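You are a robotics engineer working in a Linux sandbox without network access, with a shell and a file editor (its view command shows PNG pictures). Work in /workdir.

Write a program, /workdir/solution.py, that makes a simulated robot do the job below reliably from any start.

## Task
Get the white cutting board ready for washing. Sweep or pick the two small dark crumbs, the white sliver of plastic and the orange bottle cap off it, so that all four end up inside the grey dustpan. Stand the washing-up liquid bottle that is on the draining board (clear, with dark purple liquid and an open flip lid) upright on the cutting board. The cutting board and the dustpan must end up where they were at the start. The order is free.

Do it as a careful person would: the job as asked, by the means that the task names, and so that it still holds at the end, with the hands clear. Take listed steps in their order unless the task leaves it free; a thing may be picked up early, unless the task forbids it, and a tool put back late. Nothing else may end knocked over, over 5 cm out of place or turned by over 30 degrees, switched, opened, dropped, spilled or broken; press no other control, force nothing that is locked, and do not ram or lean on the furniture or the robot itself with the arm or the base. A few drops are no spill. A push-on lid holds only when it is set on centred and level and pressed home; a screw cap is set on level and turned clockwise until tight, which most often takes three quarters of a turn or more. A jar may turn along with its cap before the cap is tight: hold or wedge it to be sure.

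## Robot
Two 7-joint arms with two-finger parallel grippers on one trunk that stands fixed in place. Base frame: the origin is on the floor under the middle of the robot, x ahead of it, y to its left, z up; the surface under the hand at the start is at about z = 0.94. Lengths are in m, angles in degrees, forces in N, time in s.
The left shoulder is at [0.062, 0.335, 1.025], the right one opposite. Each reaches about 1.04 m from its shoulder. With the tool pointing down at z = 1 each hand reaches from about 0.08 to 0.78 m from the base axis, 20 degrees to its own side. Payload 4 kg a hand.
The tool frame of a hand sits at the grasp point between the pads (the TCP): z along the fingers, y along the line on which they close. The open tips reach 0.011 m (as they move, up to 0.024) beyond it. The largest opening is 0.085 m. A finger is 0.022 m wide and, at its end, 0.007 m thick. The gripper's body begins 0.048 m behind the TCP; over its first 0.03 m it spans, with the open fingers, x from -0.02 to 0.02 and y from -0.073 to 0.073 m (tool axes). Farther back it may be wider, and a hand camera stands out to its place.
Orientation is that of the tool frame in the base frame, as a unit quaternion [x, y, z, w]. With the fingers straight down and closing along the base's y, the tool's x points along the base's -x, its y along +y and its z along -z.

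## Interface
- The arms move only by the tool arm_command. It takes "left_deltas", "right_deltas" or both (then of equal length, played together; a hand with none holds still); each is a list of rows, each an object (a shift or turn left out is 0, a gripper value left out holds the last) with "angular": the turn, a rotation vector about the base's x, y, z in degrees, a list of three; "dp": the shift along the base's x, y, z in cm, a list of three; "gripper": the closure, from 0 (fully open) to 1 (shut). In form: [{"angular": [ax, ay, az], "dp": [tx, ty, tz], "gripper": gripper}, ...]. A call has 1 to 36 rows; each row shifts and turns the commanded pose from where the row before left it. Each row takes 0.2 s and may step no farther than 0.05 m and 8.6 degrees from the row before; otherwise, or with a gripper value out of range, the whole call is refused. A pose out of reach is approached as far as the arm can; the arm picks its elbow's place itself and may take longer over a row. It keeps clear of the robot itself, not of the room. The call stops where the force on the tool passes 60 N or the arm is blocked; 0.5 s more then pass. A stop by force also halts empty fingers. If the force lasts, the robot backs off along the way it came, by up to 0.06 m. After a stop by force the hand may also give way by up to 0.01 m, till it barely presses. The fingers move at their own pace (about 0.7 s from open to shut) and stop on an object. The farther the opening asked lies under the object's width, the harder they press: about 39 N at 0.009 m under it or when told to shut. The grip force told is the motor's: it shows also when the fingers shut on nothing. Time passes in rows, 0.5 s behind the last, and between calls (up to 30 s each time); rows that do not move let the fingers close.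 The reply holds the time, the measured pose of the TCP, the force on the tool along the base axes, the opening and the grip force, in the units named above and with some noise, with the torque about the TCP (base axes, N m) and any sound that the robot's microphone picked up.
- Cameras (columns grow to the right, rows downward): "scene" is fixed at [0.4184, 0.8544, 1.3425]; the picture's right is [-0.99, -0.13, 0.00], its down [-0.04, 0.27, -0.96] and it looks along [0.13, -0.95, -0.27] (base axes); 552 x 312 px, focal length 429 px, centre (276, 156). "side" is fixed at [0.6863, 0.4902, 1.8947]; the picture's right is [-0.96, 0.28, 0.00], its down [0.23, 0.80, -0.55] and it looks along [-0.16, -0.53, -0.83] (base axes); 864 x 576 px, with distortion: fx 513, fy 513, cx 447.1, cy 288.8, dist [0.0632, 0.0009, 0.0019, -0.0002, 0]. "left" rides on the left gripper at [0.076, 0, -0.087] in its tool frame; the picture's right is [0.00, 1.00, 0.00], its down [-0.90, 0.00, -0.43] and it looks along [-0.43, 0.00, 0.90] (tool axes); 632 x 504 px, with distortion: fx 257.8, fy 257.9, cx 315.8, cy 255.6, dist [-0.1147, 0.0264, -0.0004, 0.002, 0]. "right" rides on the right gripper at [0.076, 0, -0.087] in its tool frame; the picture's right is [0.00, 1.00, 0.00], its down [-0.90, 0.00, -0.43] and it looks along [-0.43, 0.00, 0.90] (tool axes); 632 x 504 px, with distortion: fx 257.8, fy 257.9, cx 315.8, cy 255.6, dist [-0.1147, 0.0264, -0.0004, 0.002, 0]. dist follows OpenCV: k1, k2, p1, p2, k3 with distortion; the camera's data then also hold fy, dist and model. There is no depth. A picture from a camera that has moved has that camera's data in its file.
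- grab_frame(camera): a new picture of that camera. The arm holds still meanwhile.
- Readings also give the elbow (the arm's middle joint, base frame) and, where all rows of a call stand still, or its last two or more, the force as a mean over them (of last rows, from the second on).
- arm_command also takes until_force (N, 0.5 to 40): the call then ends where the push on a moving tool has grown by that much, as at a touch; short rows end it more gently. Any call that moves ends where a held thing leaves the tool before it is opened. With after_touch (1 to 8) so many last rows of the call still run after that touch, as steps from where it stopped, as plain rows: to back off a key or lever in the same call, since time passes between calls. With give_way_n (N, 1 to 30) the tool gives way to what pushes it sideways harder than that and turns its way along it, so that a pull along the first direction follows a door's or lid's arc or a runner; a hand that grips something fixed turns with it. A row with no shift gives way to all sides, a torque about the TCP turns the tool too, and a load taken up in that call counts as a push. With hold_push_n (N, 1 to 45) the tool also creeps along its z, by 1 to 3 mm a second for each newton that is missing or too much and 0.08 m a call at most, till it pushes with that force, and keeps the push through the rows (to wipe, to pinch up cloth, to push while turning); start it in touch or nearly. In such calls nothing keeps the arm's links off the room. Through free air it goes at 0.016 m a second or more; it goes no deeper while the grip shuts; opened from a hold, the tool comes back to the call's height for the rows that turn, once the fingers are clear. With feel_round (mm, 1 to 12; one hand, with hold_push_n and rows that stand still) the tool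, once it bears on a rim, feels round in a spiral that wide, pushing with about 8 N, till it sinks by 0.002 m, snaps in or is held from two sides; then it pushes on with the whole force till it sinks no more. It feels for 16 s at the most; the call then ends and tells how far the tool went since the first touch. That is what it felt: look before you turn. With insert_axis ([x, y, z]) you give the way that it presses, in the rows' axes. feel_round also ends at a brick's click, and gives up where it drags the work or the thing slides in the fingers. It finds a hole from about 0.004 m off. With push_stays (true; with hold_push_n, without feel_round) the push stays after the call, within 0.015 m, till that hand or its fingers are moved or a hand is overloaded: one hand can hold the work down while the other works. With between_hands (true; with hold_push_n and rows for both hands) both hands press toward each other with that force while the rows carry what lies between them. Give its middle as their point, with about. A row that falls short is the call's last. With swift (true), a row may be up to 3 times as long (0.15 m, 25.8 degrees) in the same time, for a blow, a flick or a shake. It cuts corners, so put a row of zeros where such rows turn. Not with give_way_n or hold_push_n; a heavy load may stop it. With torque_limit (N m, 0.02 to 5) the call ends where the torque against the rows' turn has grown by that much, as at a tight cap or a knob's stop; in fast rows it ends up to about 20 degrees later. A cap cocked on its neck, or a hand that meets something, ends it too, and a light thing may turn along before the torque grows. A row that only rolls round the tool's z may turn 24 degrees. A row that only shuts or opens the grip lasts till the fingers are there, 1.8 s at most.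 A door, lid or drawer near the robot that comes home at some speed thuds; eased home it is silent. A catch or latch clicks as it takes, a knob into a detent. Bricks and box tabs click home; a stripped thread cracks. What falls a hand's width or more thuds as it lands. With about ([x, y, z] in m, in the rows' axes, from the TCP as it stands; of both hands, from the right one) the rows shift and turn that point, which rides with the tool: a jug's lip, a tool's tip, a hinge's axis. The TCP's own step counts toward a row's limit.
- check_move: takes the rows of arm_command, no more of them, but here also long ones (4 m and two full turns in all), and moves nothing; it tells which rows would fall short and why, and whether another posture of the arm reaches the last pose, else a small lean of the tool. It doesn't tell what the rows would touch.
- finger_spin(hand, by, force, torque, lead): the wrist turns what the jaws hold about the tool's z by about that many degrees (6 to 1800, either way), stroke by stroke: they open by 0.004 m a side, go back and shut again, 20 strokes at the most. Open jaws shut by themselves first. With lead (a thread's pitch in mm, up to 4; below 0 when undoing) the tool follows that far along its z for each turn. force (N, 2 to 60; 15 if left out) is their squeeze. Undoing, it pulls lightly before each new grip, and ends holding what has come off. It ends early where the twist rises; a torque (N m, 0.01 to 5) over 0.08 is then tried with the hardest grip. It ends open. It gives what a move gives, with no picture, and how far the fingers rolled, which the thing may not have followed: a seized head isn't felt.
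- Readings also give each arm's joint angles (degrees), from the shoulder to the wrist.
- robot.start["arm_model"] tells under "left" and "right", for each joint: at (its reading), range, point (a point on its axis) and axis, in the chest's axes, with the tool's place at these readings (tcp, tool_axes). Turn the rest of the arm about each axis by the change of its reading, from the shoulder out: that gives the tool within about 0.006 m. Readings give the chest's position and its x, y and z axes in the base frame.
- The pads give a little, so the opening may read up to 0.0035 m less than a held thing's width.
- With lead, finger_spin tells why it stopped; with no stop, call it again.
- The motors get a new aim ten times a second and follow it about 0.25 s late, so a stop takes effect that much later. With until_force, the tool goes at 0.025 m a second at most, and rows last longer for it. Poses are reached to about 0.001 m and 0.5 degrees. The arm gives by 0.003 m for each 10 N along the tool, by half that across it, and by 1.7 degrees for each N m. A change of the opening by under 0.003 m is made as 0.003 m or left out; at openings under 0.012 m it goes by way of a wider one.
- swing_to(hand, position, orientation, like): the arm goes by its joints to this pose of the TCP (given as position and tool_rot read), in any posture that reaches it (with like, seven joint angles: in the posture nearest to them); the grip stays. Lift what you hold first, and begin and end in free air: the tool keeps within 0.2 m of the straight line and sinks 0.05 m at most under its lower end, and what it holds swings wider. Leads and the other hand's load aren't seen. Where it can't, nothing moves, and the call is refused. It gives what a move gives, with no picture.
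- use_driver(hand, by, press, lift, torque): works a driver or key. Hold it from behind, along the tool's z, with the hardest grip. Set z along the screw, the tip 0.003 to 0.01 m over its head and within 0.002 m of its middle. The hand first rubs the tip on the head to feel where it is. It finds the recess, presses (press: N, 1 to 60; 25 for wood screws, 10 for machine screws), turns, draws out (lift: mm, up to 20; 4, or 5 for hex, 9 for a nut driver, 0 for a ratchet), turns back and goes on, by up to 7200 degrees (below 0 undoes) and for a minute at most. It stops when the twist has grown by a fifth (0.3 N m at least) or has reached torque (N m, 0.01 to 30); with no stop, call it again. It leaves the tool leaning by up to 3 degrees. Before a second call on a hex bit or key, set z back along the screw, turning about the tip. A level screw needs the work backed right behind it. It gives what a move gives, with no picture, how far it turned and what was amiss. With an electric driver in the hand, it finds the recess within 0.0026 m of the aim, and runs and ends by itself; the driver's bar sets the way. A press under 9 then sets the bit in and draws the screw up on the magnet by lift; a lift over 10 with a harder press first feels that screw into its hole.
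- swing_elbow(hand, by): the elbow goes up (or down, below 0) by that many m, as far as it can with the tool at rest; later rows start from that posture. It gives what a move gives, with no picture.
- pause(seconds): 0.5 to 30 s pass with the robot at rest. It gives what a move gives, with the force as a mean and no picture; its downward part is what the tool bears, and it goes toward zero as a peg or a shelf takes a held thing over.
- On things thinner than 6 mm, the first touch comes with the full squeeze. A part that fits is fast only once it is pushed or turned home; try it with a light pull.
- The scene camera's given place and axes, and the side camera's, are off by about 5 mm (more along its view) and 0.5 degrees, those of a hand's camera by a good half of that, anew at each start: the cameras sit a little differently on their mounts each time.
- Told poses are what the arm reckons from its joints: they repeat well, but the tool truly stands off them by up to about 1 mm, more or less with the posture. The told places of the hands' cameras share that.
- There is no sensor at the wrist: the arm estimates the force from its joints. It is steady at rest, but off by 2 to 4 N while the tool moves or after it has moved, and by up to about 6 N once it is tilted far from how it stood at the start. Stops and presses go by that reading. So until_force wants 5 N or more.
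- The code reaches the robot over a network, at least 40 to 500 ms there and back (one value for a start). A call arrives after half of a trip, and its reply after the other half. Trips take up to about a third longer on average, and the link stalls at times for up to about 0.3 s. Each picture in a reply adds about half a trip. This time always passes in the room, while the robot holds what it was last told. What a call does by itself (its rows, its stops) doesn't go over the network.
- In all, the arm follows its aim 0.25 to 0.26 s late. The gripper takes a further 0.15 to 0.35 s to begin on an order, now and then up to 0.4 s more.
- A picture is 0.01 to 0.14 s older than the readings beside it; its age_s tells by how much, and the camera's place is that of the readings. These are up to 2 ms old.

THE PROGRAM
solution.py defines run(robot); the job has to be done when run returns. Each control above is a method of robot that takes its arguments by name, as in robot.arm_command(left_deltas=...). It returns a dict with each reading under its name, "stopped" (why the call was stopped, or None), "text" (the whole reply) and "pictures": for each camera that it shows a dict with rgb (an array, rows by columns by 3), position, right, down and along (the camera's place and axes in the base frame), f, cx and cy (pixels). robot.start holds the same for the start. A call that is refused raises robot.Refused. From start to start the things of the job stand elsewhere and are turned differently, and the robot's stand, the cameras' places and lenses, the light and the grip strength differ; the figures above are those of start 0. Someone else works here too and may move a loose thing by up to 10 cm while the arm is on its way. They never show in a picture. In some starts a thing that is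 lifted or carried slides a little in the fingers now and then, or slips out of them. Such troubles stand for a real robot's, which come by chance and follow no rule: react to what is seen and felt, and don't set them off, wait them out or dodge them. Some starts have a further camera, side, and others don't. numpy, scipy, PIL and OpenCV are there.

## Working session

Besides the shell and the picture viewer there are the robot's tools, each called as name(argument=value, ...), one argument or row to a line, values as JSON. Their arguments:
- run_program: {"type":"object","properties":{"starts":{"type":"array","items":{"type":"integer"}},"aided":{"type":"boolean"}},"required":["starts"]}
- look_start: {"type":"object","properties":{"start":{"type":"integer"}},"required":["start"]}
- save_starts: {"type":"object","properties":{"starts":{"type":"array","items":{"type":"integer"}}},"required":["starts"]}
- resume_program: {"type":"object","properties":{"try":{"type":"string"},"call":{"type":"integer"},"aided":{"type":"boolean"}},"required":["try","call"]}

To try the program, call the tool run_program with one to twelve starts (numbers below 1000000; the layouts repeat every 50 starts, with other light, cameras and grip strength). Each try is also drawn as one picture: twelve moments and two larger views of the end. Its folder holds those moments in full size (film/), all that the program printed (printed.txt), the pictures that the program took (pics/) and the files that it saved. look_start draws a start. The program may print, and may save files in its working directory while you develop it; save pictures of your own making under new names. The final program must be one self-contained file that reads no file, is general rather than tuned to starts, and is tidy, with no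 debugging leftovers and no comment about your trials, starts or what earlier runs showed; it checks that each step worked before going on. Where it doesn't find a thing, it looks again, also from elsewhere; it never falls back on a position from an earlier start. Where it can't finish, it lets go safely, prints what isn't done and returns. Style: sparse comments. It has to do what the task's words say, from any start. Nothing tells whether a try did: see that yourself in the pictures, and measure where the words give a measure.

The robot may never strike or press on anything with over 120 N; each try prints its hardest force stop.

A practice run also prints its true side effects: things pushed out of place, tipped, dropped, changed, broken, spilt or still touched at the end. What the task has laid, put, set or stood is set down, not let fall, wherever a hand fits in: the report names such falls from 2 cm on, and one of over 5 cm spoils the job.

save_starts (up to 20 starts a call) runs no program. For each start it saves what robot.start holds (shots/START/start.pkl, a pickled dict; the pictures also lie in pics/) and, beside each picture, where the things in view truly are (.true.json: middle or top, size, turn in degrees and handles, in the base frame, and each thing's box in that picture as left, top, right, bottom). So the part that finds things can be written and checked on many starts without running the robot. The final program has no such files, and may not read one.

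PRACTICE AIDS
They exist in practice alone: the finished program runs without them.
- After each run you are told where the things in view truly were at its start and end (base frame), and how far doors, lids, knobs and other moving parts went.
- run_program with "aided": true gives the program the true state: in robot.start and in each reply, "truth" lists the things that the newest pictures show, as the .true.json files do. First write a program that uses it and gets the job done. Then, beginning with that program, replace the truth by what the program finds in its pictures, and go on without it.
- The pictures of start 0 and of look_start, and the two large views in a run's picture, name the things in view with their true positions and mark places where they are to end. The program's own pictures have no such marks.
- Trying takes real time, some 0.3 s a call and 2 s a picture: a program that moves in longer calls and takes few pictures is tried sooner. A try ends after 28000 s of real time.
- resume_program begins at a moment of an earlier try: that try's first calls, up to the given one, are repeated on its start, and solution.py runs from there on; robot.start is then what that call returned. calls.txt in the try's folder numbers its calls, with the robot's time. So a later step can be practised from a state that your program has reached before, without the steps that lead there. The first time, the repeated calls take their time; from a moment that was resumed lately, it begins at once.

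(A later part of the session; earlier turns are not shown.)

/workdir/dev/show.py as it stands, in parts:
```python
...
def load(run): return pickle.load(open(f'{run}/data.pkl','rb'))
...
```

```bash
cd /workdir; cat dev/rec.py; ls runs/016_start67; cat runs/016_start67/exp.txt | head -40; head -150 runs/016_start67/log.txt
```

```text
# ======== development recorder ========
import pickle as _pk, sys as _sys, traceback as _tb, time as _time
_run = run
_LOG=None; _DATA=[]; _T={}; _LAST={}
def _f(x):
    if isinstance(x,(float,np.floating)): return '%.3f'%x
    if isinstance(x,np.ndarray): return '['+' '.join('%.4f'%v for v in x.ravel()[:3])+']' if x.size<4 else 'arr'
    if isinstance(x,(tuple,list)): return '('+','.join(_f(v) for v in x)+')'
    if isinstance(x,(View,Hand,Job)) or callable(x): return getattr(x,'name','')
    return str(x)
def log(*a): print('%.1f'%_LAST.get('clock',0),*[_f(v) for v in a],file=_LOG,flush=True)
def _name(t):
    n=t['name']
    if n=='crumb': n='big' if t['size'][0]>0.0145 else 'small'
    return {'plastic scrap':'sliver','plant feed bottle cap':'cap','dustpan':'pan','plastic board':'board','washing-up liquid bottle':'bottle'}.get(n,n)
class _Rec:
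    def __init__(s,r): s._r=r; s.start=r.start; s.Refused=r.Refused; s.n=0; _LAST.update(r.start)
    def __getattr__(s,name):
        def call(**k):
            try: o=getattr(s._r,name)(**k)
            except Exception as e: log('REFUSED',name,str(e)[:200]); raise
            s.n+=1
            who=[f.name for f in _tb.extract_stack() if hasattr(Job,f.name) and not f.name.startswith('__')]
            tag='.'.join(who[-2:])
            if name=='grab_frame':
                c=k['camera']; _DATA.append(dict(tag=tag,cam=c,pic=o['pictures'][c],truth=o.get('truth'),n=s.n,read={a:b for a,b in _LAST.items() if a.startswith(('left_','right_','clock'))}))
                log('#%d pic%d'%(s.n,len(_DATA)-1),tag)
                for t in o.get('truth') or []:
                    n=_name(t)
                    if n in('big','small','sliver','cap','pan','board','bottle','sponge'):
                        if n in _T and np.linalg.norm(np.subtract(_T[n]['centre'],t['centre']))>0.003 and n!='bottle': log('   truth',n,np.array(t['centre']),t.get('yaw'),t.get('tilt'))
                        elif n=='bottle' and 'bottle' in tag: log('   truth',n,np.array(t['centre']),t.get('yaw'),t.get('tilt'))
                        _T[n]=t
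            else:
                _LAST.update(o); h=k.get('hand') or ('left' if 'left_deltas' in k else 'right')
                log('#%d'%s.n,tag,h[0],np.array(o[h+'_position']),'w',o[h+'_width'],'g%.0f'%o[h+'_grip_force'],'F',str(o[h+'_ft_force']),'J',str([round(j) for j in o[h+'_joint angles']]),('STOP '+o['stopped'].split(':',1)[-1][:75]) if o['stopped'] else '',*[a for a in o if 'reach' in a])
            return o
        return call
def _trace(owner,name,args=True):
    f=owner[name] if isinstance(owner,dict) else getattr(owner,name)
    def g(*a,**k):
        try: r=f(*a,**k)
        except Trouble as e: log('  !!',name,str(e)); raise
        log('  ->',name,r); return r
    owner.__setitem__(name,g) if isinstance(owner,dict) else setattr(owner,name,g)
for _n in('find_outline','find_bottle','find_sponge','liquid_dip'): _trace(globals(),_n)
for _n in('litter_in','next_litter','plan_grip','close_in','sweep','pick','stow','pan_is_in_place','carry_bottle'): _trace(Job,_n)
def run(robot):
    global _LOG
    _LOG=open('log.txt','w')
    try: _run(_Rec(robot))
    except Exception: _tb.print_exc(); raise
    finally: _pk.dump(_DATA,open('data.pkl','wb')); print('t',_LAST.get('clock'),'pics',len(_DATA))
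calls.txt
exp.txt
film
film.png
log.txt
pics
printed.txt
solution.py
profile [np.float64(0.5), np.float64(1.0), np.float64(3.1), np.float64(5.0), np.float64(7.1), np.float64(7.4), np.float64(4.5), np.float64(4.4)]
small tilt 2 turn 0 ang -6 OK w 12 uv [-18, 447] ([266, 94], 2)
small tilt 2 turn 0 ang 75 FAIL w 12 uv [266, 94] ([266, 94], 2)
small tilt 2 turn -45 ang -24 FAIL w 12 uv [266, 94] ([266, 94], 2)
small tilt 2 turn 90 ang 90 FAIL w 12 uv [266, 94] ([266, 94], 2)
small tilt 2 turn -45 ang -33 FAIL w 12 uv [266, 94] ([266, 94], 2)
small tilt 2 turn 45 ang 54 FAIL w 11 uv [266, 94] ([268, 97], 2)
small tilt 2 turn 45 ang 11 FAIL w 12 uv [268, 97] ([268, 97], 2)
small tilt 2 turn 90 ang -73 FAIL w 12 uv [268, 97] ([268, 97], 2)
small tilt 2 turn 45 ang 14 FAIL w 13 uv [268, 97] ([268, 97], 2)
small tilt 2 turn -45 ang -46 FAIL w 12 uv [268, 97] ([268, 97], 2)
small tilt 2 turn 0 ang -55 FAIL w 12 uv [268, 97] ([268, 97], 2)
small tilt 2 turn 90 ang 89 FAIL w 12 uv [268, 97] ([268, 97], 2)
small tilt 2 turn 0 ang 86 FAIL w 12 uv [268, 97] ([268, 97], 2)
small tilt 2 turn 90 ang -76 FAIL w 12 uv [268, 97] ([268, 97], 2)
small tilt 2 turn 45 ang 11 FAIL w 12 uv [268, 97] ([268, 97], 2)
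small tilt 2 turn 45 ang 11 FAIL w 13 uv [268, 97] ([268, 97], 2)
small tilt 2 turn 45 ang 17 FAIL w 12 uv [268, 97] ([268, 97], 2)
small tilt 2 turn 90 ang -76 FAIL w 12 uv [268, 97] ([268, 97], 2)
small tilt 2 turn 90 ang -82 FAIL w 12 uv [268, 97] ([268, 97], 2)
small tilt 2 turn 45 ang 8 FAIL w 12 uv [268, 97] ([268, 97], 2)
small tilt 2 turn 90 ang -85 FAIL w 12 uv [268, 97] ([268, 97], 2)
small tilt 2 turn 0 ang -49 FAIL w 12 uv [268, 97] ([268, 97], 2)
small tilt 2 turn 0 ang -31 FAIL w 12 uv [268, 97] ([268, 97], 2)
small tilt 2 turn 0 ang -34 FAIL w 12 uv [268, 97] ([268, 97], 2)
small tilt 2 turn 45 ang 11 FAIL w 12 uv [268, 97] ([268, 97], 2)
small tilt 2 turn 0 ang -13 FAIL w 12 uv [268, 97] ([268, 97], 2)
small tilt 2 turn -45 ang -37 FAIL w 12 uv [268, 97] ([268, 97], 2)
small tilt 2 turn 0 ang -28 FAIL w 12 uv [268, 97] ([268, 97], 2)
small tilt 2 turn 90 ang -85 FAIL w 12 uv [268, 97] ([268, 97], 2)
small tilt 2 turn 0 ang -10 FAIL w 12 uv [268, 97] ([268, 97], 2)
small tilt 2 turn -45 ang -37 FAIL w 12 uv [268, 97] ([268, 97], 2)
small tilt 2 turn 90 ang 89 FAIL w 12 uv [268, 97] ([268, 97], 2)
small tilt 2 turn 0 ang -31 FAIL w 12 uv [268, 97] ([268, 97], 2)
small tilt 2 turn 45 ang 8 FAIL w 12 uv [268, 97] ([268, 97], 2)
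small tilt 2 turn 90 ang -79 FAIL w 12 uv [268, 97] ([268, 97], 2)
small tilt 2 turn -45 ang -43 FAIL w 12 uv [268, 97] ([268, 97], 2)
small tilt 2 turn 45 ang 11 FAIL w 13 uv [268, 97] ([268, 97], 2)
small tilt 2 turn 45 ang 11 FAIL w 12 uv [268, 97] ([268, 97], 2)
small tilt 2 turn -45 ang -31 FAIL w 12 uv [268, 97] ([268, 97], 2)
0.0   -> find_outline ([0.5465 -0.0235],270.000,0.797)
0.0   -> find_sponge ([0.7505 -0.0196],179.271,1)
0.0   -> find_bottle ([0.7643 0.2352],38.937,0.903)
0.0   -> find_outline ([0.5515 -0.0210],270.000,0.589)
0.0   -> find_outline ([0.5450 -0.4665],2.000,0.794)
0.0   -> find_outline ([0.5450 -0.4665],2.000,0.687)
0.0   -> plan_grip ([0.5102 -0.0186],0.218,0.115)
0.0   -> litter_in ((crumb,[0.5123 -0.0202],83.085,0.012,0.536))
0.0   -> close_in (crumb,[0.5123 -0.0202],83.085,0.012,0.536)
0.0   -> plan_grip ([0.5123 -0.0202],-6.047,0.128)
0.0   -> plan_grip ([0.5123 -0.0202],-6.047,0.128)
0.0   -> pick -0.001
0.0   -> plan_grip ([0.8088 -0.3615],-43.035,0.072)
0.0   -> litter_in ((crumb,[0.8082 -0.3639],122.975,0.012,0.504))
0.0   -> close_in (crumb,[0.8082 -0.3639],122.975,0.012,0.504)
0.0   -> plan_grip ([0.8082 -0.3639],-148.217,0.534)
0.0   -> plan_grip ([0.8082 -0.3639],-148.217,0.534)
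0.0   -> pick None
0.0   -> plan_grip ([0.8080 -0.3628],-88.137,0.164)
0.0   -> litter_in ((crumb,[0.8070 -0.3641],68.688,0.012,0.499))
0.0   -> close_in (crumb,[0.8070 -0.3641],68.688,0.012,0.499)
0.0   -> plan_grip ([0.8070 -0.3641],-67.238,0.112)
0.0   -> plan_grip ([0.8070 -0.3641],-67.238,0.112)
0.0   -> pick None
0.0   -> plan_grip ([0.8078 -0.3622],-133.090,0.386)
0.0   -> litter_in ((crumb,[0.8062 -0.3634],47.297,0.012,0.508))
0.0   -> close_in (crumb,[0.8062 -0.3634],47.297,0.012,0.508)
0.0   -> plan_grip ([0.8062 -0.3634],-133.186,0.412)
0.0   -> plan_grip ([0.8062 -0.3634],-133.186,0.412)
0.0   -> pick None
0.0   -> plan_grip ([0.8070 -0.3626],-88.120,0.163)
0.0   -> litter_in ((crumb,[0.8070 -0.3639],58.034,0.012,0.496))
0.0   -> close_in (crumb,[0.8070 -0.3639],58.034,0.012,0.496)
0.0   -> plan_grip ([0.8070 -0.3639],-76.225,0.144)
0.0   -> plan_grip ([0.8070 -0.3639],-76.225,0.144)
0.0   -> pick None
0.0   -> plan_grip ([0.8066 -0.3634],-178.182,0.617)
0.0   -> litter_in ((crumb,[0.8062 -0.3624],55.253,0.011,0.435))
0.0   -> close_in (crumb,[0.8062 -0.3624],55.253,0.011,0.435)
0.0   -> plan_grip ([0.8062 -0.3624],-169.112,0.602)
0.0   -> plan_grip ([0.8062 -0.3624],-169.112,0.602)
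0.0   -> pick None
0.0   -> plan_grip ([0.8092 -0.3599],-12.909,0.681)
0.0   -> litter_in ((crumb,[0.8108 -0.3609],-174.816,0.012,0.489))
0.0   -> close_in (crumb,[0.8108 -0.3609],-174.816,0.012,0.489)
0.0   -> plan_grip ([0.8108 -0.3609],-39.984,0.096)
0.0   -> plan_grip ([0.8108 -0.3609],-39.984,0.096)
0.0   -> pick None
0.0   -> plan_grip ([0.8096 -0.3610],-141.992,0.491)
0.0   -> litter_in ((crumb,[0.8077 -0.3607],54.518,0.012,0.490))
0.0   -> close_in (crumb,[0.8077 -0.3607],54.518,0.012,0.490)
0.0   -> plan_grip ([0.8077 -0.3607],-123.973,0.436)
0.0   -> plan_grip ([0.8077 -0.3607],-123.973,0.436)
0.0   -> pick None
0.0   -> plan_grip ([0.8095 -0.3607],-12.971,0.685)
0.0   -> litter_in ((crumb,[0.8107 -0.3607],-171.600,0.013,0.498))
0.0   -> close_in (crumb,[0.8107 -0.3607],-171.600,0.013,0.498)
0.0   -> plan_grip ([0.8107 -0.3607],-36.967,0.124)
0.0   -> plan_grip ([0.8107 -0.3607],-36.967,0.124)
0.0   -> pick None
0.0   -> plan_grip ([0.8085 -0.3614],-97.025,0.268)
0.0   -> litter_in ((crumb,[0.8083 -0.3615],-143.177,0.012,0.490))
0.0   -> close_in (crumb,[0.8083 -0.3615],-143.177,0.012,0.490)
0.0   -> plan_grip ([0.8083 -0.3615],-97.034,0.276)
0.0   -> plan_grip ([0.8083 -0.3615],-97.034,0.276)
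0.0   -> pick None
0.0   -> plan_grip ([0.8070 -0.3598],-51.907,0.085)
0.0   -> litter_in ((crumb,[0.8098 -0.3617],163.371,0.012,0.515))
0.0   -> close_in (crumb,[0.8098 -0.3617],163.371,0.012,0.515)
0.0   -> plan_grip ([0.8098 -0.3617],-106.041,0.284)
0.0   -> plan_grip ([0.8098 -0.3617],-106.041,0.284)
0.0   -> pick None
0.0   -> plan_grip ([0.8095 -0.3599],-141.909,0.486)
0.0   -> litter_in ((crumb,[0.8075 -0.3606],-140.611,0.012,0.478))
0.0   -> close_in (crumb,[0.8075 -0.3606],-140.611,0.012,0.478)
0.0   -> plan_grip ([0.8075 -0.3606],-141.965,0.515)
0.0   -> plan_grip ([0.8075 -0.3606],-141.965,0.515)
0.0   -> pick None
0.0   -> plan_grip ([0.8098 -0.3607],-51.967,0.089)
0.0   -> litter_in ((crumb,[0.8097 -0.3618],124.165,0.012,0.510))
0.0   -> close_in (crumb,[0.8097 -0.3618],124.165,0.012,0.510)
0.0   -> plan_grip ([0.8097 -0.3618],-145.054,0.492)
0.0   -> plan_grip ([0.8097 -0.3618],-145.054,0.492)
0.0   -> pick None
0.0   -> plan_grip ([0.8090 -0.3595],-141.881,0.484)
0.0   -> litter_in ((crumb,[0.8074 -0.3605],54.321,0.012,0.479))
0.0   -> close_in (crumb,[0.8074 -0.3605],54.321,0.012,0.479)
0.0   -> plan_grip ([0.8074 -0.3605],-126.962,0.436)
0.0   -> plan_grip ([0.8074 -0.3605],-126.962,0.436)
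0.0   -> pick None
0.0   -> plan_grip ([0.8092 -0.3610],-12.989,0.686)
0.0   -> litter_in ((crumb,[0.8108 -0.3607],-173.582,0.012,0.496))
0.0   -> close_in (crumb,[0.8108 -0.3607],-173.582,0.012,0.496)
0.0   -> plan_grip ([0.8108 -0.3607],-39.964,0.177)
0.0   -> plan_grip ([0.8108 -0.3607],-39.964,0.177)
0.0   -> pick None
0.0   -> plan_grip ([0.8084 -0.3598],-12.905,0.680)
0.0   -> litter_in ((crumb,[0.8111 -0.3609],-176.145,0.013,0.511))
0.0   -> close_in (crumb,[0.8111 -0.3609],-176.145,0.013,0.511)
0.0   -> plan_grip ([0.8111 -0.3609],-39.978,0.163)
0.0   -> plan_grip ([0.8111 -0.3609],-39.978,0.163)
0.0   -> pick None
0.0   -> plan_grip ([0.8088 -0.3593],-12.863,0.678)
0.0   -> litter_in ((crumb,[0.8112 -0.3607],-168.233,0.012,0.497))
0.0   -> close_in (crumb,[0.8112 -0.3607],-168.233,0.012,0.497)
0.0   -> plan_grip ([0.8112 -0.3607],-33.963,0.164)
0.0   -> plan_grip ([0.8112 -0.3607],-33.963,0.164)
0.0   -> pick None
0.0   -> plan_grip ([0.8089 -0.3602],-141.929,0.487)
0.0   -> litter_in ((crumb,[0.8072 -0.3604],52.175,0.012,0.470))
0.0   -> close_in (crumb,[0.8072 -0.3604],52.175,0.012,0.470)
0.0   -> plan_grip ([0.8072 -0.3604],-126.953,0.408)
0.0   -> plan_grip ([0.8072 -0.3604],-126.953,0.408)
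0.0   -> pick None
0.0   -> plan_grip ([0.8086 -0.3595],-141.881,0.484)
0.0   -> litter_in ((crumb,[0.8075 -0.3608],45.966,0.012,0.470))
0.0   -> close_in (crumb,[0.8075 -0.3608],45.966,0.012,0.470)
0.0   -> plan_grip ([0.8075 -0.3608],-132.979,0.450)
0.0   -> plan_grip ([0.8075 -0.3608],-132.979,0.450)
0.0   -> pick None
0.0   -> plan_grip ([0.8064 -0.3592],-12.864,0.678)
0.0   -> litter_in ((crumb,[0.8107 -0.3610],-176.413,0.012,0.491))
0.0   -> close_in (crumb,[0.8107 -0.3610],-176.413,0.012,0.491)
0.0   -> plan_grip ([0.8107 -0.3610],-42.991,0.175)
0.0   -> plan_grip ([0.8107 -0.3610],-42.991,0.175)
0.0   -> pick None
0.0   -> plan_grip ([0.8068 -0.3597],-141.902,0.485)
0.0   -> litter_in ((crumb,[0.8076 -0.3603],-137.447,0.012,0.486))
0.0   -> close_in (crumb,[0.8076 -0.3603],-137.447,0.012,0.486)
0.0   -> plan_grip ([0.8076 -0.3603],-135.943,0.495)
0.0   -> plan_grip ([0.8076 -0.3603],-135.943,0.495)
0.0   -> pick None
0.0   -> plan_grip ([0.8083 -0.3599],-51.913,0.086)
0.0   -> litter_in ((crumb,[0.8097 -0.3616],170.199,0.012,0.504))
0.0   -> close_in (crumb,[0.8097 -0.3616],170.199,0.012,0.504)
0.0   -> plan_grip ([0.8097 -0.3616],-100.037,0.231)
0.0   -> plan_grip ([0.8097 -0.3616],-100.037,0.231)
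0.0   -> pick None
0.0   -> plan_grip ([0.8080 -0.3584],-51.797,0.078)
0.0   -> litter_in ((crumb,[0.8098 -0.3613],-171.480,0.012,0.510))
0.0   -> close_in (crumb,[0.8098 -0.3613],-171.480,0.012,0.510)
0.0   -> plan_grip ([0.8098 -0.3613],-82.016,0.161)
0.0   -> plan_grip ([0.8098 -0.3613],-82.016,0.161)
0.0   -> pick None
0.0   -> plan_grip ([0.8112 -0.3594],-51.868,0.083)
0.0   -> litter_in ((crumb,[0.8095 -0.3616],-176.535,0.012,0.522))
0.0   -> close_in (crumb,[0.8095 -0.3616],-176.535,0.012,0.522)
0.0   -> plan_grip ([0.8095 -0.3616],-85.036,0.240)
0.0   -> plan_grip ([0.8095 -0.3616],-85.036,0.240)
0.0   -> pick None
```

```bash
cd /workdir; cat src/a_head.py src/b_view.py src/b2_calib.py src/c_items.py
```

```text
"""Clears the cutting board into the dustpan and stands the washing-up liquid bottle on it."""
from collections import namedtuple
from contextlib import suppress
from itertools import product

import cv2
import numpy as np
from scipy import ndimage
from scipy.optimize import minimize
from scipy.spatial.transform import Rotation

COUNTER_Z = 0.94
BOARD_Z = COUNTER_Z + 0.011
PAN_Z = COUNTER_Z + 0.003
BOARD_HALF = np.array([0.15, 0.11])
FULL_OPENING = 0.085
SHOULDERS = {'left': np.array([0.062, 0.335, 1.025]), 'right': np.array([0.062, -0.335, 1.025])}


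def heading(degrees):
    return np.array([np.cos(np.radians(degrees)), np.sin(np.radians(degrees))])


def bearing(vector):
    return np.degrees(np.arctan2(vector[1], vector[0]))


def wrap(degrees, period=360):
    return (degrees + period / 2) % period - period / 2


def distance(a, b):
    return float(np.linalg.norm(np.asarray(a)[:2] - np.asarray(b)[:2]))


def at(xy, z):
    return np.array([xy[0], xy[1], z])


class Place(namedtuple('Place', 'xy yaw score')):
    """Where a thing lies, with its own axes u (along yaw) and v."""

    @property
    def axes(self):
        return np.array([heading(self.yaw), heading(self.yaw + 90)])

    def local(self, xy):
        return (np.asarray(xy)[..., :2] - self.xy) @ self.axes.T

    def world(self, uv):
        return self.xy + np.asarray(uv) @ self.axes


# ---------------------------------------------------------------- pictures

class View:
    """A picture with its camera; for a hand camera, the part behind the gripper is masked."""

    def __init__(self, picture, opening=None):
        self.rgb = np.asarray(picture['rgb'], np.float32)
        self.origin = np.array(picture['position'], float)
        self.axes = np.array([picture['right'], picture['down'], picture['along']], float)
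        self.focal = np.array([picture['f'], picture.get('fy', picture['f'])])
        self.centre = np.array([picture['cx'], picture['cy']])
        self.dist = np.array(picture.get('dist', np.zeros(5)), float)
        self.free = np.ones(self.rgb.shape[:2], np.float32)
        if opening is not None:
            rows, cols = np.indices(self.free.shape)
            x, y = (cols - self.centre[0]) / self.focal[0], (rows - self.centre[1]) / self.focal[1]
            between = (np.abs(x) < opening / 0.27 - 0.012) & (y < 0.55)
            beside = y < 0.1 + 0.6 * (np.abs(x) - opening / 0.2 - 0.14)
            self.free[:] = (y < 0.1) | between | beside

    def project(self, points):
        q = (points - self.origin) @ self.axes.T
        depth = np.maximum(q[..., 2], 1e-3)
        x, y = np.clip(q[..., 0] / depth, -3, 3), np.clip(q[..., 1] / depth, -3, 3)
        k1, k2, p1, p2, k3 = self.dist
        r2 = x * x + y * y
        radial = 1 + r2 * (k1 + r2 * (k2 + r2 * k3))
        col = x * radial + 2 * p1 * x * y + p2 * (r2 + 2 * x * x)
        row = y * radial + p1 * (r2 + 2 * y * y) + 2 * p2 * x * y
        return np.stack([col, row], -1) * self.focal + self.centre

    def rays(self, pixels):
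        scaled = (np.asarray(pixels, float) - self.centre) / self.focal
        flat = cv2.undistortPoints(scaled.reshape(-1, 1, 2), np.eye(3), self.dist).reshape(-1, 2)
        return np.c_[flat, np.ones(len(flat))] @ self.axes

    def sample(self, image, points):
        pixels = self.project(points).astype(np.float32)
        return cv2.remap(image, pixels[..., 0], pixels[..., 1], cv2.INTER_LINEAR)

    def sees(self, point):
        return self.sample(self.free, np.reshape(point, (1, 1, 3)))[0, 0] > 0.99

    def rescale(self, xy, z_from, z_to):
        """Follows the line of sight through a point to another height."""
        ratio = (self.origin[2] - z_to) / (self.origin[2] - z_from)
        return self.origin[:2] + (xy - self.origin[:2]) * ratio


class TopView:
    """A picture laid onto a level plane; rows run along x and columns along y."""

    def __init__(self, view, centre, half, z, step):
        n = int(round(half / step))
        self.step, self.z = step, z
        self.corner = np.asarray(centre[:2]) - n * step
        self.xy = self.corner + np.moveaxis(np.indices((2 * n + 1, 2 * n + 1)), 0, -1) * step
        points = np.dstack([self.xy, np.full(self.xy.shape[:2], z)])
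        pixels_per_step = step * view.focal[0] / np.linalg.norm(view.origin - at(centre, z))
        self.rgb = view.sample(cv2.GaussianBlur(view.rgb, (0, 0), max(0.6, 0.4 * pixels_per_step)), points)
        self.seen = cv2.erode(view.sample(view.free, points), np.ones((5, 5))) > 0.99
        self.log = np.log(self.rgb + 8)
        self.light = self.log.mean(2)


def outline(*strokes, spacing):
    """Edge points (u, v, z, normal, signed) along strokes (from, to, signed); signed ones are darker on their left."""
    points = []
    for start, end, signed in strokes:
        start, end = np.array(start), np.array(end)
        count = max(1, round(distance(start, end) / spacing))
        for share in (np.arange(count) + 0.5) / count:
            points.append([*(start + share * (end - start)), bearing(end - start) - 90, signed])
    return np.array(points)


def match_outline(view, model, centre, reach, yaws, step, faint=0.03, stride=1):
    """Slides an edge model over the picture; gives its best place for each yaw, the best first."""
    n = int(round(reach / step / stride)) * stride
    half = n * step + np.hypot(model[:, 0], model[:, 1]).max() + 2 * step
    heights = np.round(model[:, 2] / (2 * step)) * 2 * step if step > 0.002 else model[:, 2]
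    layers = {}
    for z in np.unique(heights):
        top = TopView(view, centre, half, model[heights == z, 2].mean(), step)
        slope = (cv2.Sobel(top.light, -1, 0, 1) + 1j * cv2.Sobel(top.light, -1, 1, 0)) / 8
        size = np.abs(slope) + 1e-6
        weight = top.seen * size ** 2 / (size ** 2 + faint ** 2)
        fields = [weight * (slope / size) ** 2, weight * slope / size]
        layers[z] = [ndimage.gaussian_filter(f.astype(np.complex64), 0.8) for f in fields]
    middle = top.light.shape[0] // 2
    places = []
    for yaw in yaws:
        cells = np.round(Place(0, yaw, 0).world(model[:, :2]) / step).astype(int) + middle
        total = 0
        for (row, col), z, (normal, signed) in zip(cells, heights, model[:, 3:]):
            window = layers[z][int(signed)][row - n:row + n + 1:stride, col - n:col + n + 1:stride]
            total = total + window * np.complex64(np.exp(-1j * (2 - signed) * np.radians(normal + yaw)))
        best = np.unravel_index(np.argmax(total.real), total.shape)
        xy = np.asarray(centre[:2]) + (np.array(best) * stride - n) * step
        places.append(Place(xy, yaw, float(total.real[best]) / len(model)))
    return sorted(places, key=lambda place: -place.score)


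def distinct(places):
    kept = []
    for place in places:
        if all(distance(place.xy, other.xy) > 0.02 or abs(wrap(place.yaw - other.yaw)) > 20 for other in kept):
            kept.append(place)
    return kept


def find_outline(view, model, centre, reach, yaws):
    rough = distinct(match_outline(view, model, centre, reach, yaws, 0.004))
    fine = [match_outline(view, model, place.xy, 0.009, place.yaw + np.arange(-3, 3.1), 0.0015)[0]
            for place in rough[:3]]
    return max(fine, key=lambda place: place.score)


# ---------------------------------------------------------------- board and dustpan

HOLE_U, HOLE_HALF = 0.123, np.array([0.01, 0.04])
PAN_BACK, PAN_LIP, PAN_MOUTH, PAN_SIDE, PAN_HANDLE, PAN_WALL = -0.043, 0.127, 0.171, 0.121, -0.17, 0.046
LIP_RISE = 0.007


def board_model():
    (u, v), z = BOARD_HALF, BOARD_Z
    sides = [((-u + 0.01, s * v, z), (u - 0.01, s * v, z), 0) for s in (-1, 1)]
    ends = [((s * u, -v + 0.01, z), (s * u, v - 0.01, z), 0) for s in (-1, 1)]
    hole = [((HOLE_U + s * 0.009, -0.024, z), (HOLE_U + s * 0.009, 0.024, z), 0) for s in (-1, 1)]
    return outline(*sides, *ends, *hole, spacing=0.012)


def pan_model():
    low, mid, high, v = PAN_Z - 0.001, PAN_Z + 0.02, COUNTER_Z + PAN_WALL, PAN_SIDE
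    lip = outline(((PAN_MOUTH, -v, low), (PAN_MOUTH, v, low), 1),
                  ((PAN_LIP, v, low), (PAN_LIP, -v, low), 1), spacing=0.01)
    strokes = [((PAN_BACK, -v, high), (PAN_BACK, v, high), 0)]
    for s in (-1, 1):
        strokes += [((PAN_BACK, s * v, high), (0.015, s * v, high), 0),
                    ((0.08, s * v, mid), (0.115, s * v, mid), 0),
                    ((0.02, s * v, low), (PAN_MOUTH, s * v, low), 0),
                    ((-0.15, s * 0.012, high), (-0.05, s * 0.012, high), 0)]
    return np.vstack([lip, outline(*strokes, spacing=0.014)])


BOARD_MODEL, PAN_MODEL = board_model(), pan_model()


def camera_offset(view, position, rotation):
    """How far a hand camera sits off its told place, in tool axes, judged by the dark pads of the open fingers."""
    light = cv2.GaussianBlur(np.log(view.rgb.mean(2) + 20), (0, 0), 1.0)
    corners = np.array([(0.011, -0.015), (0.011, 0.004), (0.008, 0.011), (-0.008, 0.011), (-0.011, 0.004),
                        (-0.011, -0.015)])
    rim = np.vstack([np.linspace(a, b, 7)[1:-1] for a, b in zip(corners, corners[1:])])
    shifts = np.moveaxis(np.mgrid[-18:18.1:0.5, -18:18.1:0.5], 0, -1).reshape(-1, 1, 2)
    found = []
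    for side in (-1, 1):
        pixels = view.project(position + rotation.apply(np.insert(rim, 1, side * FULL_OPENING / 2, axis=1)))
        normals = np.gradient(pixels, axis=0) @ [[0, -1], [1, 0]]
        normals *= (np.sign(np.sum(normals * (pixels - pixels.mean(0)), axis=1))
                    / np.linalg.norm(normals, axis=1))[:, None]
        outside, inside = (cv2.remap(light, (pixels + shifts + s * normals).astype(np.float32), None,
                                     cv2.INTER_LINEAR) for s in (1.5, -1.5))
        contrast = np.tanh(3 * (outside - inside)).mean(1)
        if contrast.max() < 0.45:
            return None
        found.append(shifts[np.argmax(contrast), 0])
    if abs(found[0][1] - found[1][1]) > 4 or abs(found[0][0] - found[1][0]) > 18:
        return None
    depth = (position + rotation.apply([0, 0, 0.006]) - view.origin) @ view.axes[2]
    return rotation.inv().apply(-depth * (np.mean(found, axis=0) / view.focal) @ view.axes[:2])


# ---------------------------------------------------------------- litter

Item = namedtuple('Item', 'kind xy yaw width score')  # yaw and width: the line to close the fingers on
HEIGHTS = {'cap': 0.024, 'sliver': 0.009, 'crumb': 0.006}
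HALF_SIZES = {'cap': (0.02, 0.02), 'sliver': (0.011, 0.031), 'crumb': (0.008, 0.007)}


def disc(cells):
    return cv2.getStructuringElement(cv2.MORPH_ELLIPSE, (int(cells) | 1,) * 2)


def blobs(mask):
    labels, count = ndimage.label(mask)
    return [labels == i + 1 for i, size in enumerate(np.bincount(labels.ravel())[1:]) if size > 8]


def spread(points):
    """Middle, long axis, length and breadth of a patch of points."""
    sizes, axes = np.linalg.eigh(np.cov(points.T))
    return points.mean(0), bearing(axes[:, 1]), 4 * np.sqrt(sizes[1]), 4 * np.sqrt(max(sizes[0], 0))


def orange(top):
    red, green, blue = np.moveaxis(top.log, 2, 0)
    cast = np.median((red - green)[top.seen]) if top.seen.any() else 0
    mask = top.seen & (red - green - cast > 0.3) & (red - blue - cast > 0.5) & (top.rgb[..., 0] > 50)
    mask = ndimage.binary_fill_holes(cv2.morphologyEx(mask.astype(np.uint8), cv2.MORPH_CLOSE, disc(0.004 / top.step)))
    return cv2.morphologyEx(mask.astype(np.uint8), cv2.MORPH_OPEN, disc(0.012 / top.step)) > 0


def find_caps(view, centre, half, floor):
    top = TopView(view, centre, half + 0.04, floor + 0.019, 0.0015)
    found = []
    for blob in blobs(orange(top)):
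        xy, yaw, length, breadth = spread(top.xy[blob])
        if 0.02 < breadth < 0.06 and 0.032 < length < 0.085:
            whole = top.seen[ndimage.binary_dilation(blob, iterations=2)].mean()
            found.append(Item('cap', xy, None, 0.042, float(whole)))
    return found


def spots(top, size, sign, least, shown):
    """Patches narrower than the size that are lighter or (sign -1) darker than all round them, with that contrast."""
    light = sign * top.light
    rise = (light - cv2.morphologyEx(light, cv2.MORPH_OPEN, disc(size / top.step))) * shown
    peaks = cv2.morphologyEx(1 - np.exp(-rise), cv2.MORPH_OPEN, disc(0.004 / top.step))
    while peaks.max() > least:
        peak = np.unravel_index(np.argmax(peaks), peaks.shape)
        labels, _ = ndimage.label(peaks > (0.62 if sign < 0 else 0.45) * peaks[peak])
        blob = labels == labels[peak]
        near, far = (cv2.dilate(blob.astype(np.uint8), disc(reach / top.step)) > 0 for reach in (0.004, 0.008))
        peaks[far] = 0
        if blob.sum() >= 10 and top.seen[far].all():
            yield spread(top.xy[blob]), 1 - float(np.exp(np.percentile(light[far & ~near], 80) - np.median(light[blob])))


def find_flat_slivers(view, centre, half, floor):
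    """White on white, the sliver is a wedge that is lighter than its own shade on every side."""
    z = floor + HEIGHTS['sliver'] - 0.001
    corners = [(-0.03, 0.0115), (0, 0.0065), (0.029, 0.0035), (0.029, -0.0035), (0, -0.0065), (-0.03, -0.0115)]
    model = outline(*[((*a, z), (*b, z), 1) for a, b in zip(corners, np.roll(corners, -1, 0))], spacing=0.004)
    inward = heading(model[:, 3]).T
    found = []
    for place in distinct(match_outline(view, model, centre, half, np.arange(0, 360, 6), 0.0015, faint=0.015))[:6]:
        place = match_outline(view, model, place.xy, 0.004, place.yaw + np.arange(-6, 7, 2), 0.001, faint=0.01)[0]
        rings = np.array([np.c_[place.world(model[:, :2] + depth * inward), model[:, 2]]
                          for depth in (0.002, -0.002, -0.012)])
        inside, outside, around = np.log(view.sample(view.rgb, rings) + 8)
        seen = view.sample(view.free, rings)[1] > 0.99
        if place.score > 0.6 and seen.mean() > 0.85 and np.median((inside - around) @ [0, 1, -1]) > -0.015:
            rise = min((inside - outside)[seen & (model[:, 3] == side)].mean() for side in set(model[seen, 3]))
            if rise > 0.085:
                found.append(Item('sliver', place.xy, place.yaw + 90, 0.02, float(rise)))
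    return found


def find_slivers(view, centre, half, floor):
    found = find_flat_slivers(view, centre, half, floor)
    if not found:
        top = TopView(view, centre, half + 0.05, floor + HEIGHTS['sliver'], 0.001)
        for (xy, yaw, length, breadth), contrast in spots(top, 0.034, 1, 0.12, top.seen):
            if 0.045 < length < 0.085 and 0.008 < breadth < 0.026 and contrast > 0.19:
                found.append(Item('sliver', xy, yaw + 90, min(breadth + 0.002, 0.02), contrast))
    return found


def find_crumbs(view, centre, half, floor):
    top = TopView(view, centre, half + 0.02, floor + HEIGHTS['crumb'] / 2, 0.0007 if half < 0.1 else 0.001)
    clear = top.seen & ~ndimage.binary_dilation(orange(top), iterations=2)
    return [Item('crumb', xy, yaw, length + 0.0017, contrast)
            for (xy, yaw, length, breadth), contrast in spots(top, 0.026, -1, 0.22, clear)
            if 0.007 < length < 0.026 and breadth > max(0.005, 0.4 * length)]


def on_lip(pan, xy):
    u, v = pan.local(xy)
    return PAN_LIP - 0.018 < u < PAN_MOUTH + 0.008 and abs(v) < PAN_SIDE - 0.01


def find_crumbs_on_lip(view, pan):
    """The dustpan's lip is as dark as a crumb, but even along its length."""
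    uv = np.moveaxis(np.mgrid[PAN_LIP - 0.035:PAN_MOUTH + 0.02:0.001, -PAN_SIDE:PAN_SIDE:0.001], 0, -1)
    points = np.dstack([pan.world(uv), np.full(uv.shape[:2], PAN_Z + 0.002)])
    log = cv2.GaussianBlur(np.log(view.sample(cv2.GaussianBlur(view.rgb, (0, 0), 0.8), points) + 8), (0, 0), 1)
    lighter = log - ndimage.median_filter(log, size=(1, 51, 1))
    uneven = np.maximum(-lighter, 0.45 * lighter).max(2)
    seen = cv2.erode(view.sample(view.free, points), np.ones((9, 9))) > 0.99
    marks = cv2.morphologyEx((seen & (uneven > 0.09)).astype(np.uint8), cv2.MORPH_OPEN, disc(3))
    found = []
    for blob in blobs(cv2.morphologyEx(marks, cv2.MORPH_CLOSE, disc(7))):
        middle, _, length, breadth = spread(uv[blob])
        if on_lip(pan, pan.world(middle)) and 0.008 < length < 0.036 and breadth > 0.006:
            score = 0.2 + float(np.percentile(uneven[blob], 80))
            found.append(Item('crumb', pan.world(middle), pan.yaw + 90, 0.017, score))
    return found


FINDERS = {'cap': find_caps, 'sliver': find_slivers, 'crumb': find_crumbs}
```

```bash
cd /workdir; head -70 runs/016_start67/calls.txt | cut -c1-250; ls runs/016_start67/pics | head; for s in 117 167 217; do head -14 runs/016_start$s/exp.txt; done
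```

```text
1 1.0 s arm_command
2 2.7 s arm_command
3 2.9 s grab_frame
4 5.9 s arm_command
5 8.6 s arm_command
6 8.7 s grab_frame
7 11.9 s arm_command
8 12.1 s grab_frame
9 14.2 s arm_command
10 14.3 s grab_frame
11 17.3 s arm_command
12 18.4 s arm_command
13 21.4 s arm_command
14 22.5 s arm_command
15 25.6 s arm_command
16 26.7 s arm_command
17 29.7 s arm_command
18 30.7 s arm_command
19 33.4 s arm_command
20 34.4 s arm_command
21 37.0 s arm_command
22 38.0 s arm_command
23 40.5 s arm_command
24 41.5 s arm_command
25 44.1 s arm_command
26 45.2 s arm_command
27 48.0 s arm_command
28 49.2 s arm_command
29 50.5 s arm_command
30 54.4 s arm_command
31 54.5 s grab_frame
32 54.8 s grab_frame
33 57.1 s arm_command
34 57.3 s grab_frame
35 58.6 s arm_command
36 62.8 s arm_command
37 64.2 s arm_command
38 65.3 s arm_command
39 71.2 s arm_command
40 72.4 s arm_command
41 73.7 s arm_command
42 75.1 s arm_command
43 75.2 s grab_frame
44 75.5 s grab_frame
45 77.6 s arm_command
46 77.7 s grab_frame
47 79.0 s arm_command
48 82.7 s arm_command
49 83.7 s arm_command
50 87.7 s arm_command
51 89.1 s arm_command
52 94.1 s arm_command
53 94.2 s grab_frame
54 94.5 s grab_frame
55 98.1 s arm_command
56 98.2 s grab_frame
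57 99.7 s arm_command
58 100.8 s arm_command
59 104.6 s arm_command
60 105.9 s arm_command
61 108.4 s arm_command
62 108.5 s grab_frame
63 108.8 s grab_frame
64 113.3 s arm_command
65 113.5 s grab_frame
66 114.8 s arm_command
67 119.0 s arm_command
68 120.2 s arm_command
69 124.6 s arm_command
70 124.8 s grab_frame
000_left.json
000_left.png
000_right.json
000_right.png
000_scene.json
000_scene.png
000_side.json
000_side.png
003_left.json
003_left.png
profile [np.float64(0.2), np.float64(1.0), np.float64(3.3), np.float64(5.4), np.float64(7.2), np.float64(7.5), np.float64(4.4), np.float64(4.3)]
big tilt 5 turn 0 ang -23 OK w 17 uv [-2, 506] ([245, 109], 129)
big tilt 129 turn 0 ang 14 FAIL w 15 uv [245, 109] ([250, 107], 129)
big tilt 129 turn 0 ang 11 FAIL w 15 uv [250, 107] ([257, 102], 129)
big tilt 129 turn 90 ang -79 FAIL w 15 uv [257, 102] ([257, 102], 129)
big tilt 129 turn 0 ang 11 FAIL w 16 uv [257, 102] ([261, 98], 129)
big tilt 129 turn 0 ang 9 FAIL w 15 uv [261, 98] ([261, 98], 129)
big tilt 129 turn -45 ang -36 FAIL w 15 uv [261, 98] ([261, 98], 129)
big tilt 129 turn 0 ang 9 FAIL w 15 uv [261, 98] ([261, 98], 129)
big tilt 129 turn 0 ang 12 FAIL w 15 uv [261, 98] ([261, 98], 129)
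big tilt 129 turn 90 ang -78 FAIL w 15 uv [261, 98] ([261, 98], 129)
big tilt 129 turn -45 ang -33 FAIL w 16 uv [261, 98] ([261, 98], 129)
big tilt 129 turn 90 ang -75 FAIL w 15 uv [261, 98] ([261, 98], 129)
big tilt 129 turn 90 ang -78 FAIL w 15 uv [261, 98] ([261, 98], 129)
profile [np.float64(0.1), np.float64(1.1), np.float64(2.7), np.float64(4.9), np.float64(7.0), np.float64(6.8), np.float64(3.9), np.float64(4.1)]
small tilt 2 turn 0 ang 0 OK w 12 uv [-17, 445] ([54, 207], 173)
small tilt 173 turn -45 ang -26 FAIL w 13 uv [54, 207] ([53, 208], 173)
small tilt 173 turn 0 ang 15 FAIL w 12 uv [53, 208] ([44, 168], 173)
small tilt 173 turn 90 ang 82 OK w 12 uv [44, 168] ([-34, 197], 31)
small tilt 31 turn 45 ang 19 OK w 13 uv [-34, 197] ([81, 191], 31)
small tilt 31 turn -45 ang 89 OK w 12 uv [81, 191] ([171, 22], 9)
small tilt 9 turn 90 ang 60 SWEEP42 w 17 uv [171, 22] ([201, 23], 2)
small tilt 2 turn 90 ang -84 FAIL w 13 uv [201, 23] ([202, 23], 2)
small tilt 2 turn -45 ang -54 FAIL w 12 uv [202, 23] ([202, 17], 2)
small tilt 2 turn 90 ang -84 FAIL w 13 uv [202, 17] ([204, 14], 2)
small tilt 2 turn 0 ang 0 OK w 12 uv [204, 14] ([61, 235], 174)
small tilt 174 turn 45 ang 48 FAIL w 12 uv [61, 235] ([63, 229], 174)
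small tilt 174 turn 0 ang 10 OK w 12 uv [63, 229] ([162, 2], 164)
profile [np.float64(1.3), np.float64(1.8), np.float64(3.5), np.float64(5.7), np.float64(7.7), np.float64(7.9), np.float64(4.9), np.float64(4.7)]
big tilt 5 turn 0 ang -27 OK w 17 uv [4, 506] ([56, 199], 5)
big tilt 5 turn 45 ang 9 OK w 16 uv [56, 199] ([44, 199], 160)
big tilt 160 turn -45 ang -30 OK w 16 uv [44, 199] ([157, 25], 152)
big tilt 152 turn 0 ang -19 SWEEP51 w 17 uv [157, 25] ([194, 36], 129)
big tilt 129 turn -45 ang -36 FAIL w 16 uv [194, 36] ([205, 21], 161)
big tilt 161 turn 45 ang 63 OK w 16 uv [205, 21] ([213, 95], 162)
big tilt 162 turn 45 ang 69 OK w 16 uv [213, 95] ([53, 205], 162)
big tilt 162 turn -45 ang -31 OK w 16 uv [53, 205] ([151, 27], 154)
big tilt 154 turn 0 ang 64 SWEEP72 w 17 uv [151, 27] ([207, -19], 162)
big tilt 162 turn -45 ang -30 FAIL w 16 uv [207, -19] ([208, -21], 162)
big tilt 162 turn -45 ang -27 FAIL w 16 uv [208, -21] ([199, -21], 132)
big tilt 132 turn 90 ang -70 LOST w 16 uv [199, -21] ([138, 152], 153)
big tilt 153 turn -45 ang -19 FAIL w 16 uv [138, 152] ([129, 165], 6)
```

```bash
cd /workdir; ls shots | tr '\n' ' '; python - <<'E'
import json,glob,numpy as np
rows=[]
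for d in sorted(glob.glob('shots/*'),key=lambda s:int(s.split('/')[1])):
    T={}
    for f in glob.glob(d+'/**/*.true.json',recursive=True):
        j=json.load(open(f)); j=j if isinstance(j,list) else j.get('things',j)
        for t in j:
            n=t['name']
            if n=='crumb': n='big' if t['size'][0]>0.0145 else 'small'
            T[n]=t
    if not T: continue
    g=lambda n: T.get(n,{}).get('centre',[np.nan]*3)
    r=lambda n: np.hypot(g(n)[0]-0.062,g(n)[1]+0.335)
    print(d[6:], ' '.join('%.2f'%r(n) for n in ('big','small','plastic scrap','plant feed bottle cap')), 'pan',np.round(g('dustpan')[:2],2),T.get('dustpan',{}).get('yaw'),'board',np.round(g('plastic board')[:2],2))
E
```

```text
0 1 10 11 12 13 14 15 16 17 18 19 2 20 21 22 23 24 25 26 27 28 29 3 4 5 6 7 8 9 0 0.56 0.51 0.46 0.60 pan [ 0.54 -0.34] -38.0 board [0.45 0.03]
1 0.67 0.61 0.57 0.71 pan [ 0.55 -0.32] 3.0 board [0.55 0.08]
2 0.60 0.54 0.50 0.64 pan [ 0.64 -0.39] 22.0 board [0.5  0.03]
3 0.56 0.51 0.46 0.60 pan [ 0.64 -0.34] -101.0 board [0.45 0.03]
4 0.56 0.51 0.46 0.60 pan [ 0.63 -0.37] 121.0 board [0.45 0.03]
5 0.60 0.54 0.50 0.64 pan [ 0.68 -0.38] 92.0 board [0.5  0.03]
6 0.56 0.51 0.47 0.61 pan [ 0.53 -0.37] 84.0 board [ 0.5  -0.02]
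7 0.67 0.61 0.57 0.71 pan [ 0.59 -0.3 ] 104.0 board [0.55 0.08]
8 0.56 0.51 0.47 0.61 pan [ 0.65 -0.44] 85.0 board [ 0.5  -0.02]
9 0.56 0.51 0.46 0.60 pan [ 0.56 -0.36] 74.0 board [0.45 0.03]
10 0.60 0.54 0.50 0.64 pan [ 0.68 -0.38] 102.0 board [0.5  0.03]
11 0.60 0.55 0.51 0.65 pan [ 0.72 -0.37] 165.0 board [ 0.55 -0.02]
12 0.60 0.54 0.50 0.64 pan [ 0.73 -0.37] 160.0 board [0.5  0.03]
13 0.63 0.58 0.53 0.67 pan [ 0.67 -0.31] -155.0 board [0.5  0.08]
14 0.60 0.54 0.50 0.64 pan [ 0.55 -0.28] 171.0 board [0.5  0.03]
15 0.56 0.51 0.47 0.61 pan [ 0.62 -0.39] -13.0 board [ 0.5  -0.02]
16 0.60 0.54 0.50 0.64 pan [ 0.52 -0.34] 49.0 board [0.5  0.03]
17 0.60 0.55 0.51 0.65 pan [ 0.54 -0.47] 2.0 board [ 0.55 -0.02]
18 0.60 0.54 0.50 0.64 pan [ 0.73 -0.39] 154.0 board [0.5  0.03]
19 0.60 0.54 0.50 0.64 pan [ 0.68 -0.37] 154.0 board [0.5  0.03]
20 0.56 0.51 0.46 0.60 pan [ 0.65 -0.41] 143.0 board [0.45 0.03]
21 0.60 0.54 0.50 0.64 pan [ 0.71 -0.39] 178.0 board [0.5  0.03]
22 0.56 0.51 0.46 0.60 pan [ 0.5  -0.32] 93.0 board [0.45 0.03]
23 0.63 0.58 0.54 0.68 pan [ 0.61 -0.36] 16.0 board [0.55 0.03]
24 0.63 0.58 0.54 0.68 pan [ 0.61 -0.4 ] 176.0 board [0.55 0.03]
25 0.60 0.54 0.50 0.64 pan [ 0.53 -0.39] 25.0 board [0.5  0.03]
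26 0.60 0.54 0.50 0.64 pan [ 0.66 -0.35] 29.0 board [0.5  0.03]
27 0.63 0.58 0.53 0.67 pan [ 0.69 -0.3 ] -168.0 board [0.5  0.08]
28 0.56 0.51 0.46 0.60 pan [ 0.63 -0.37] 109.0 board [0.45 0.03]
29 0.63 0.58 0.54 0.68 pan [ 0.67 -0.36] -99.0 board [0.55 0.03]
```

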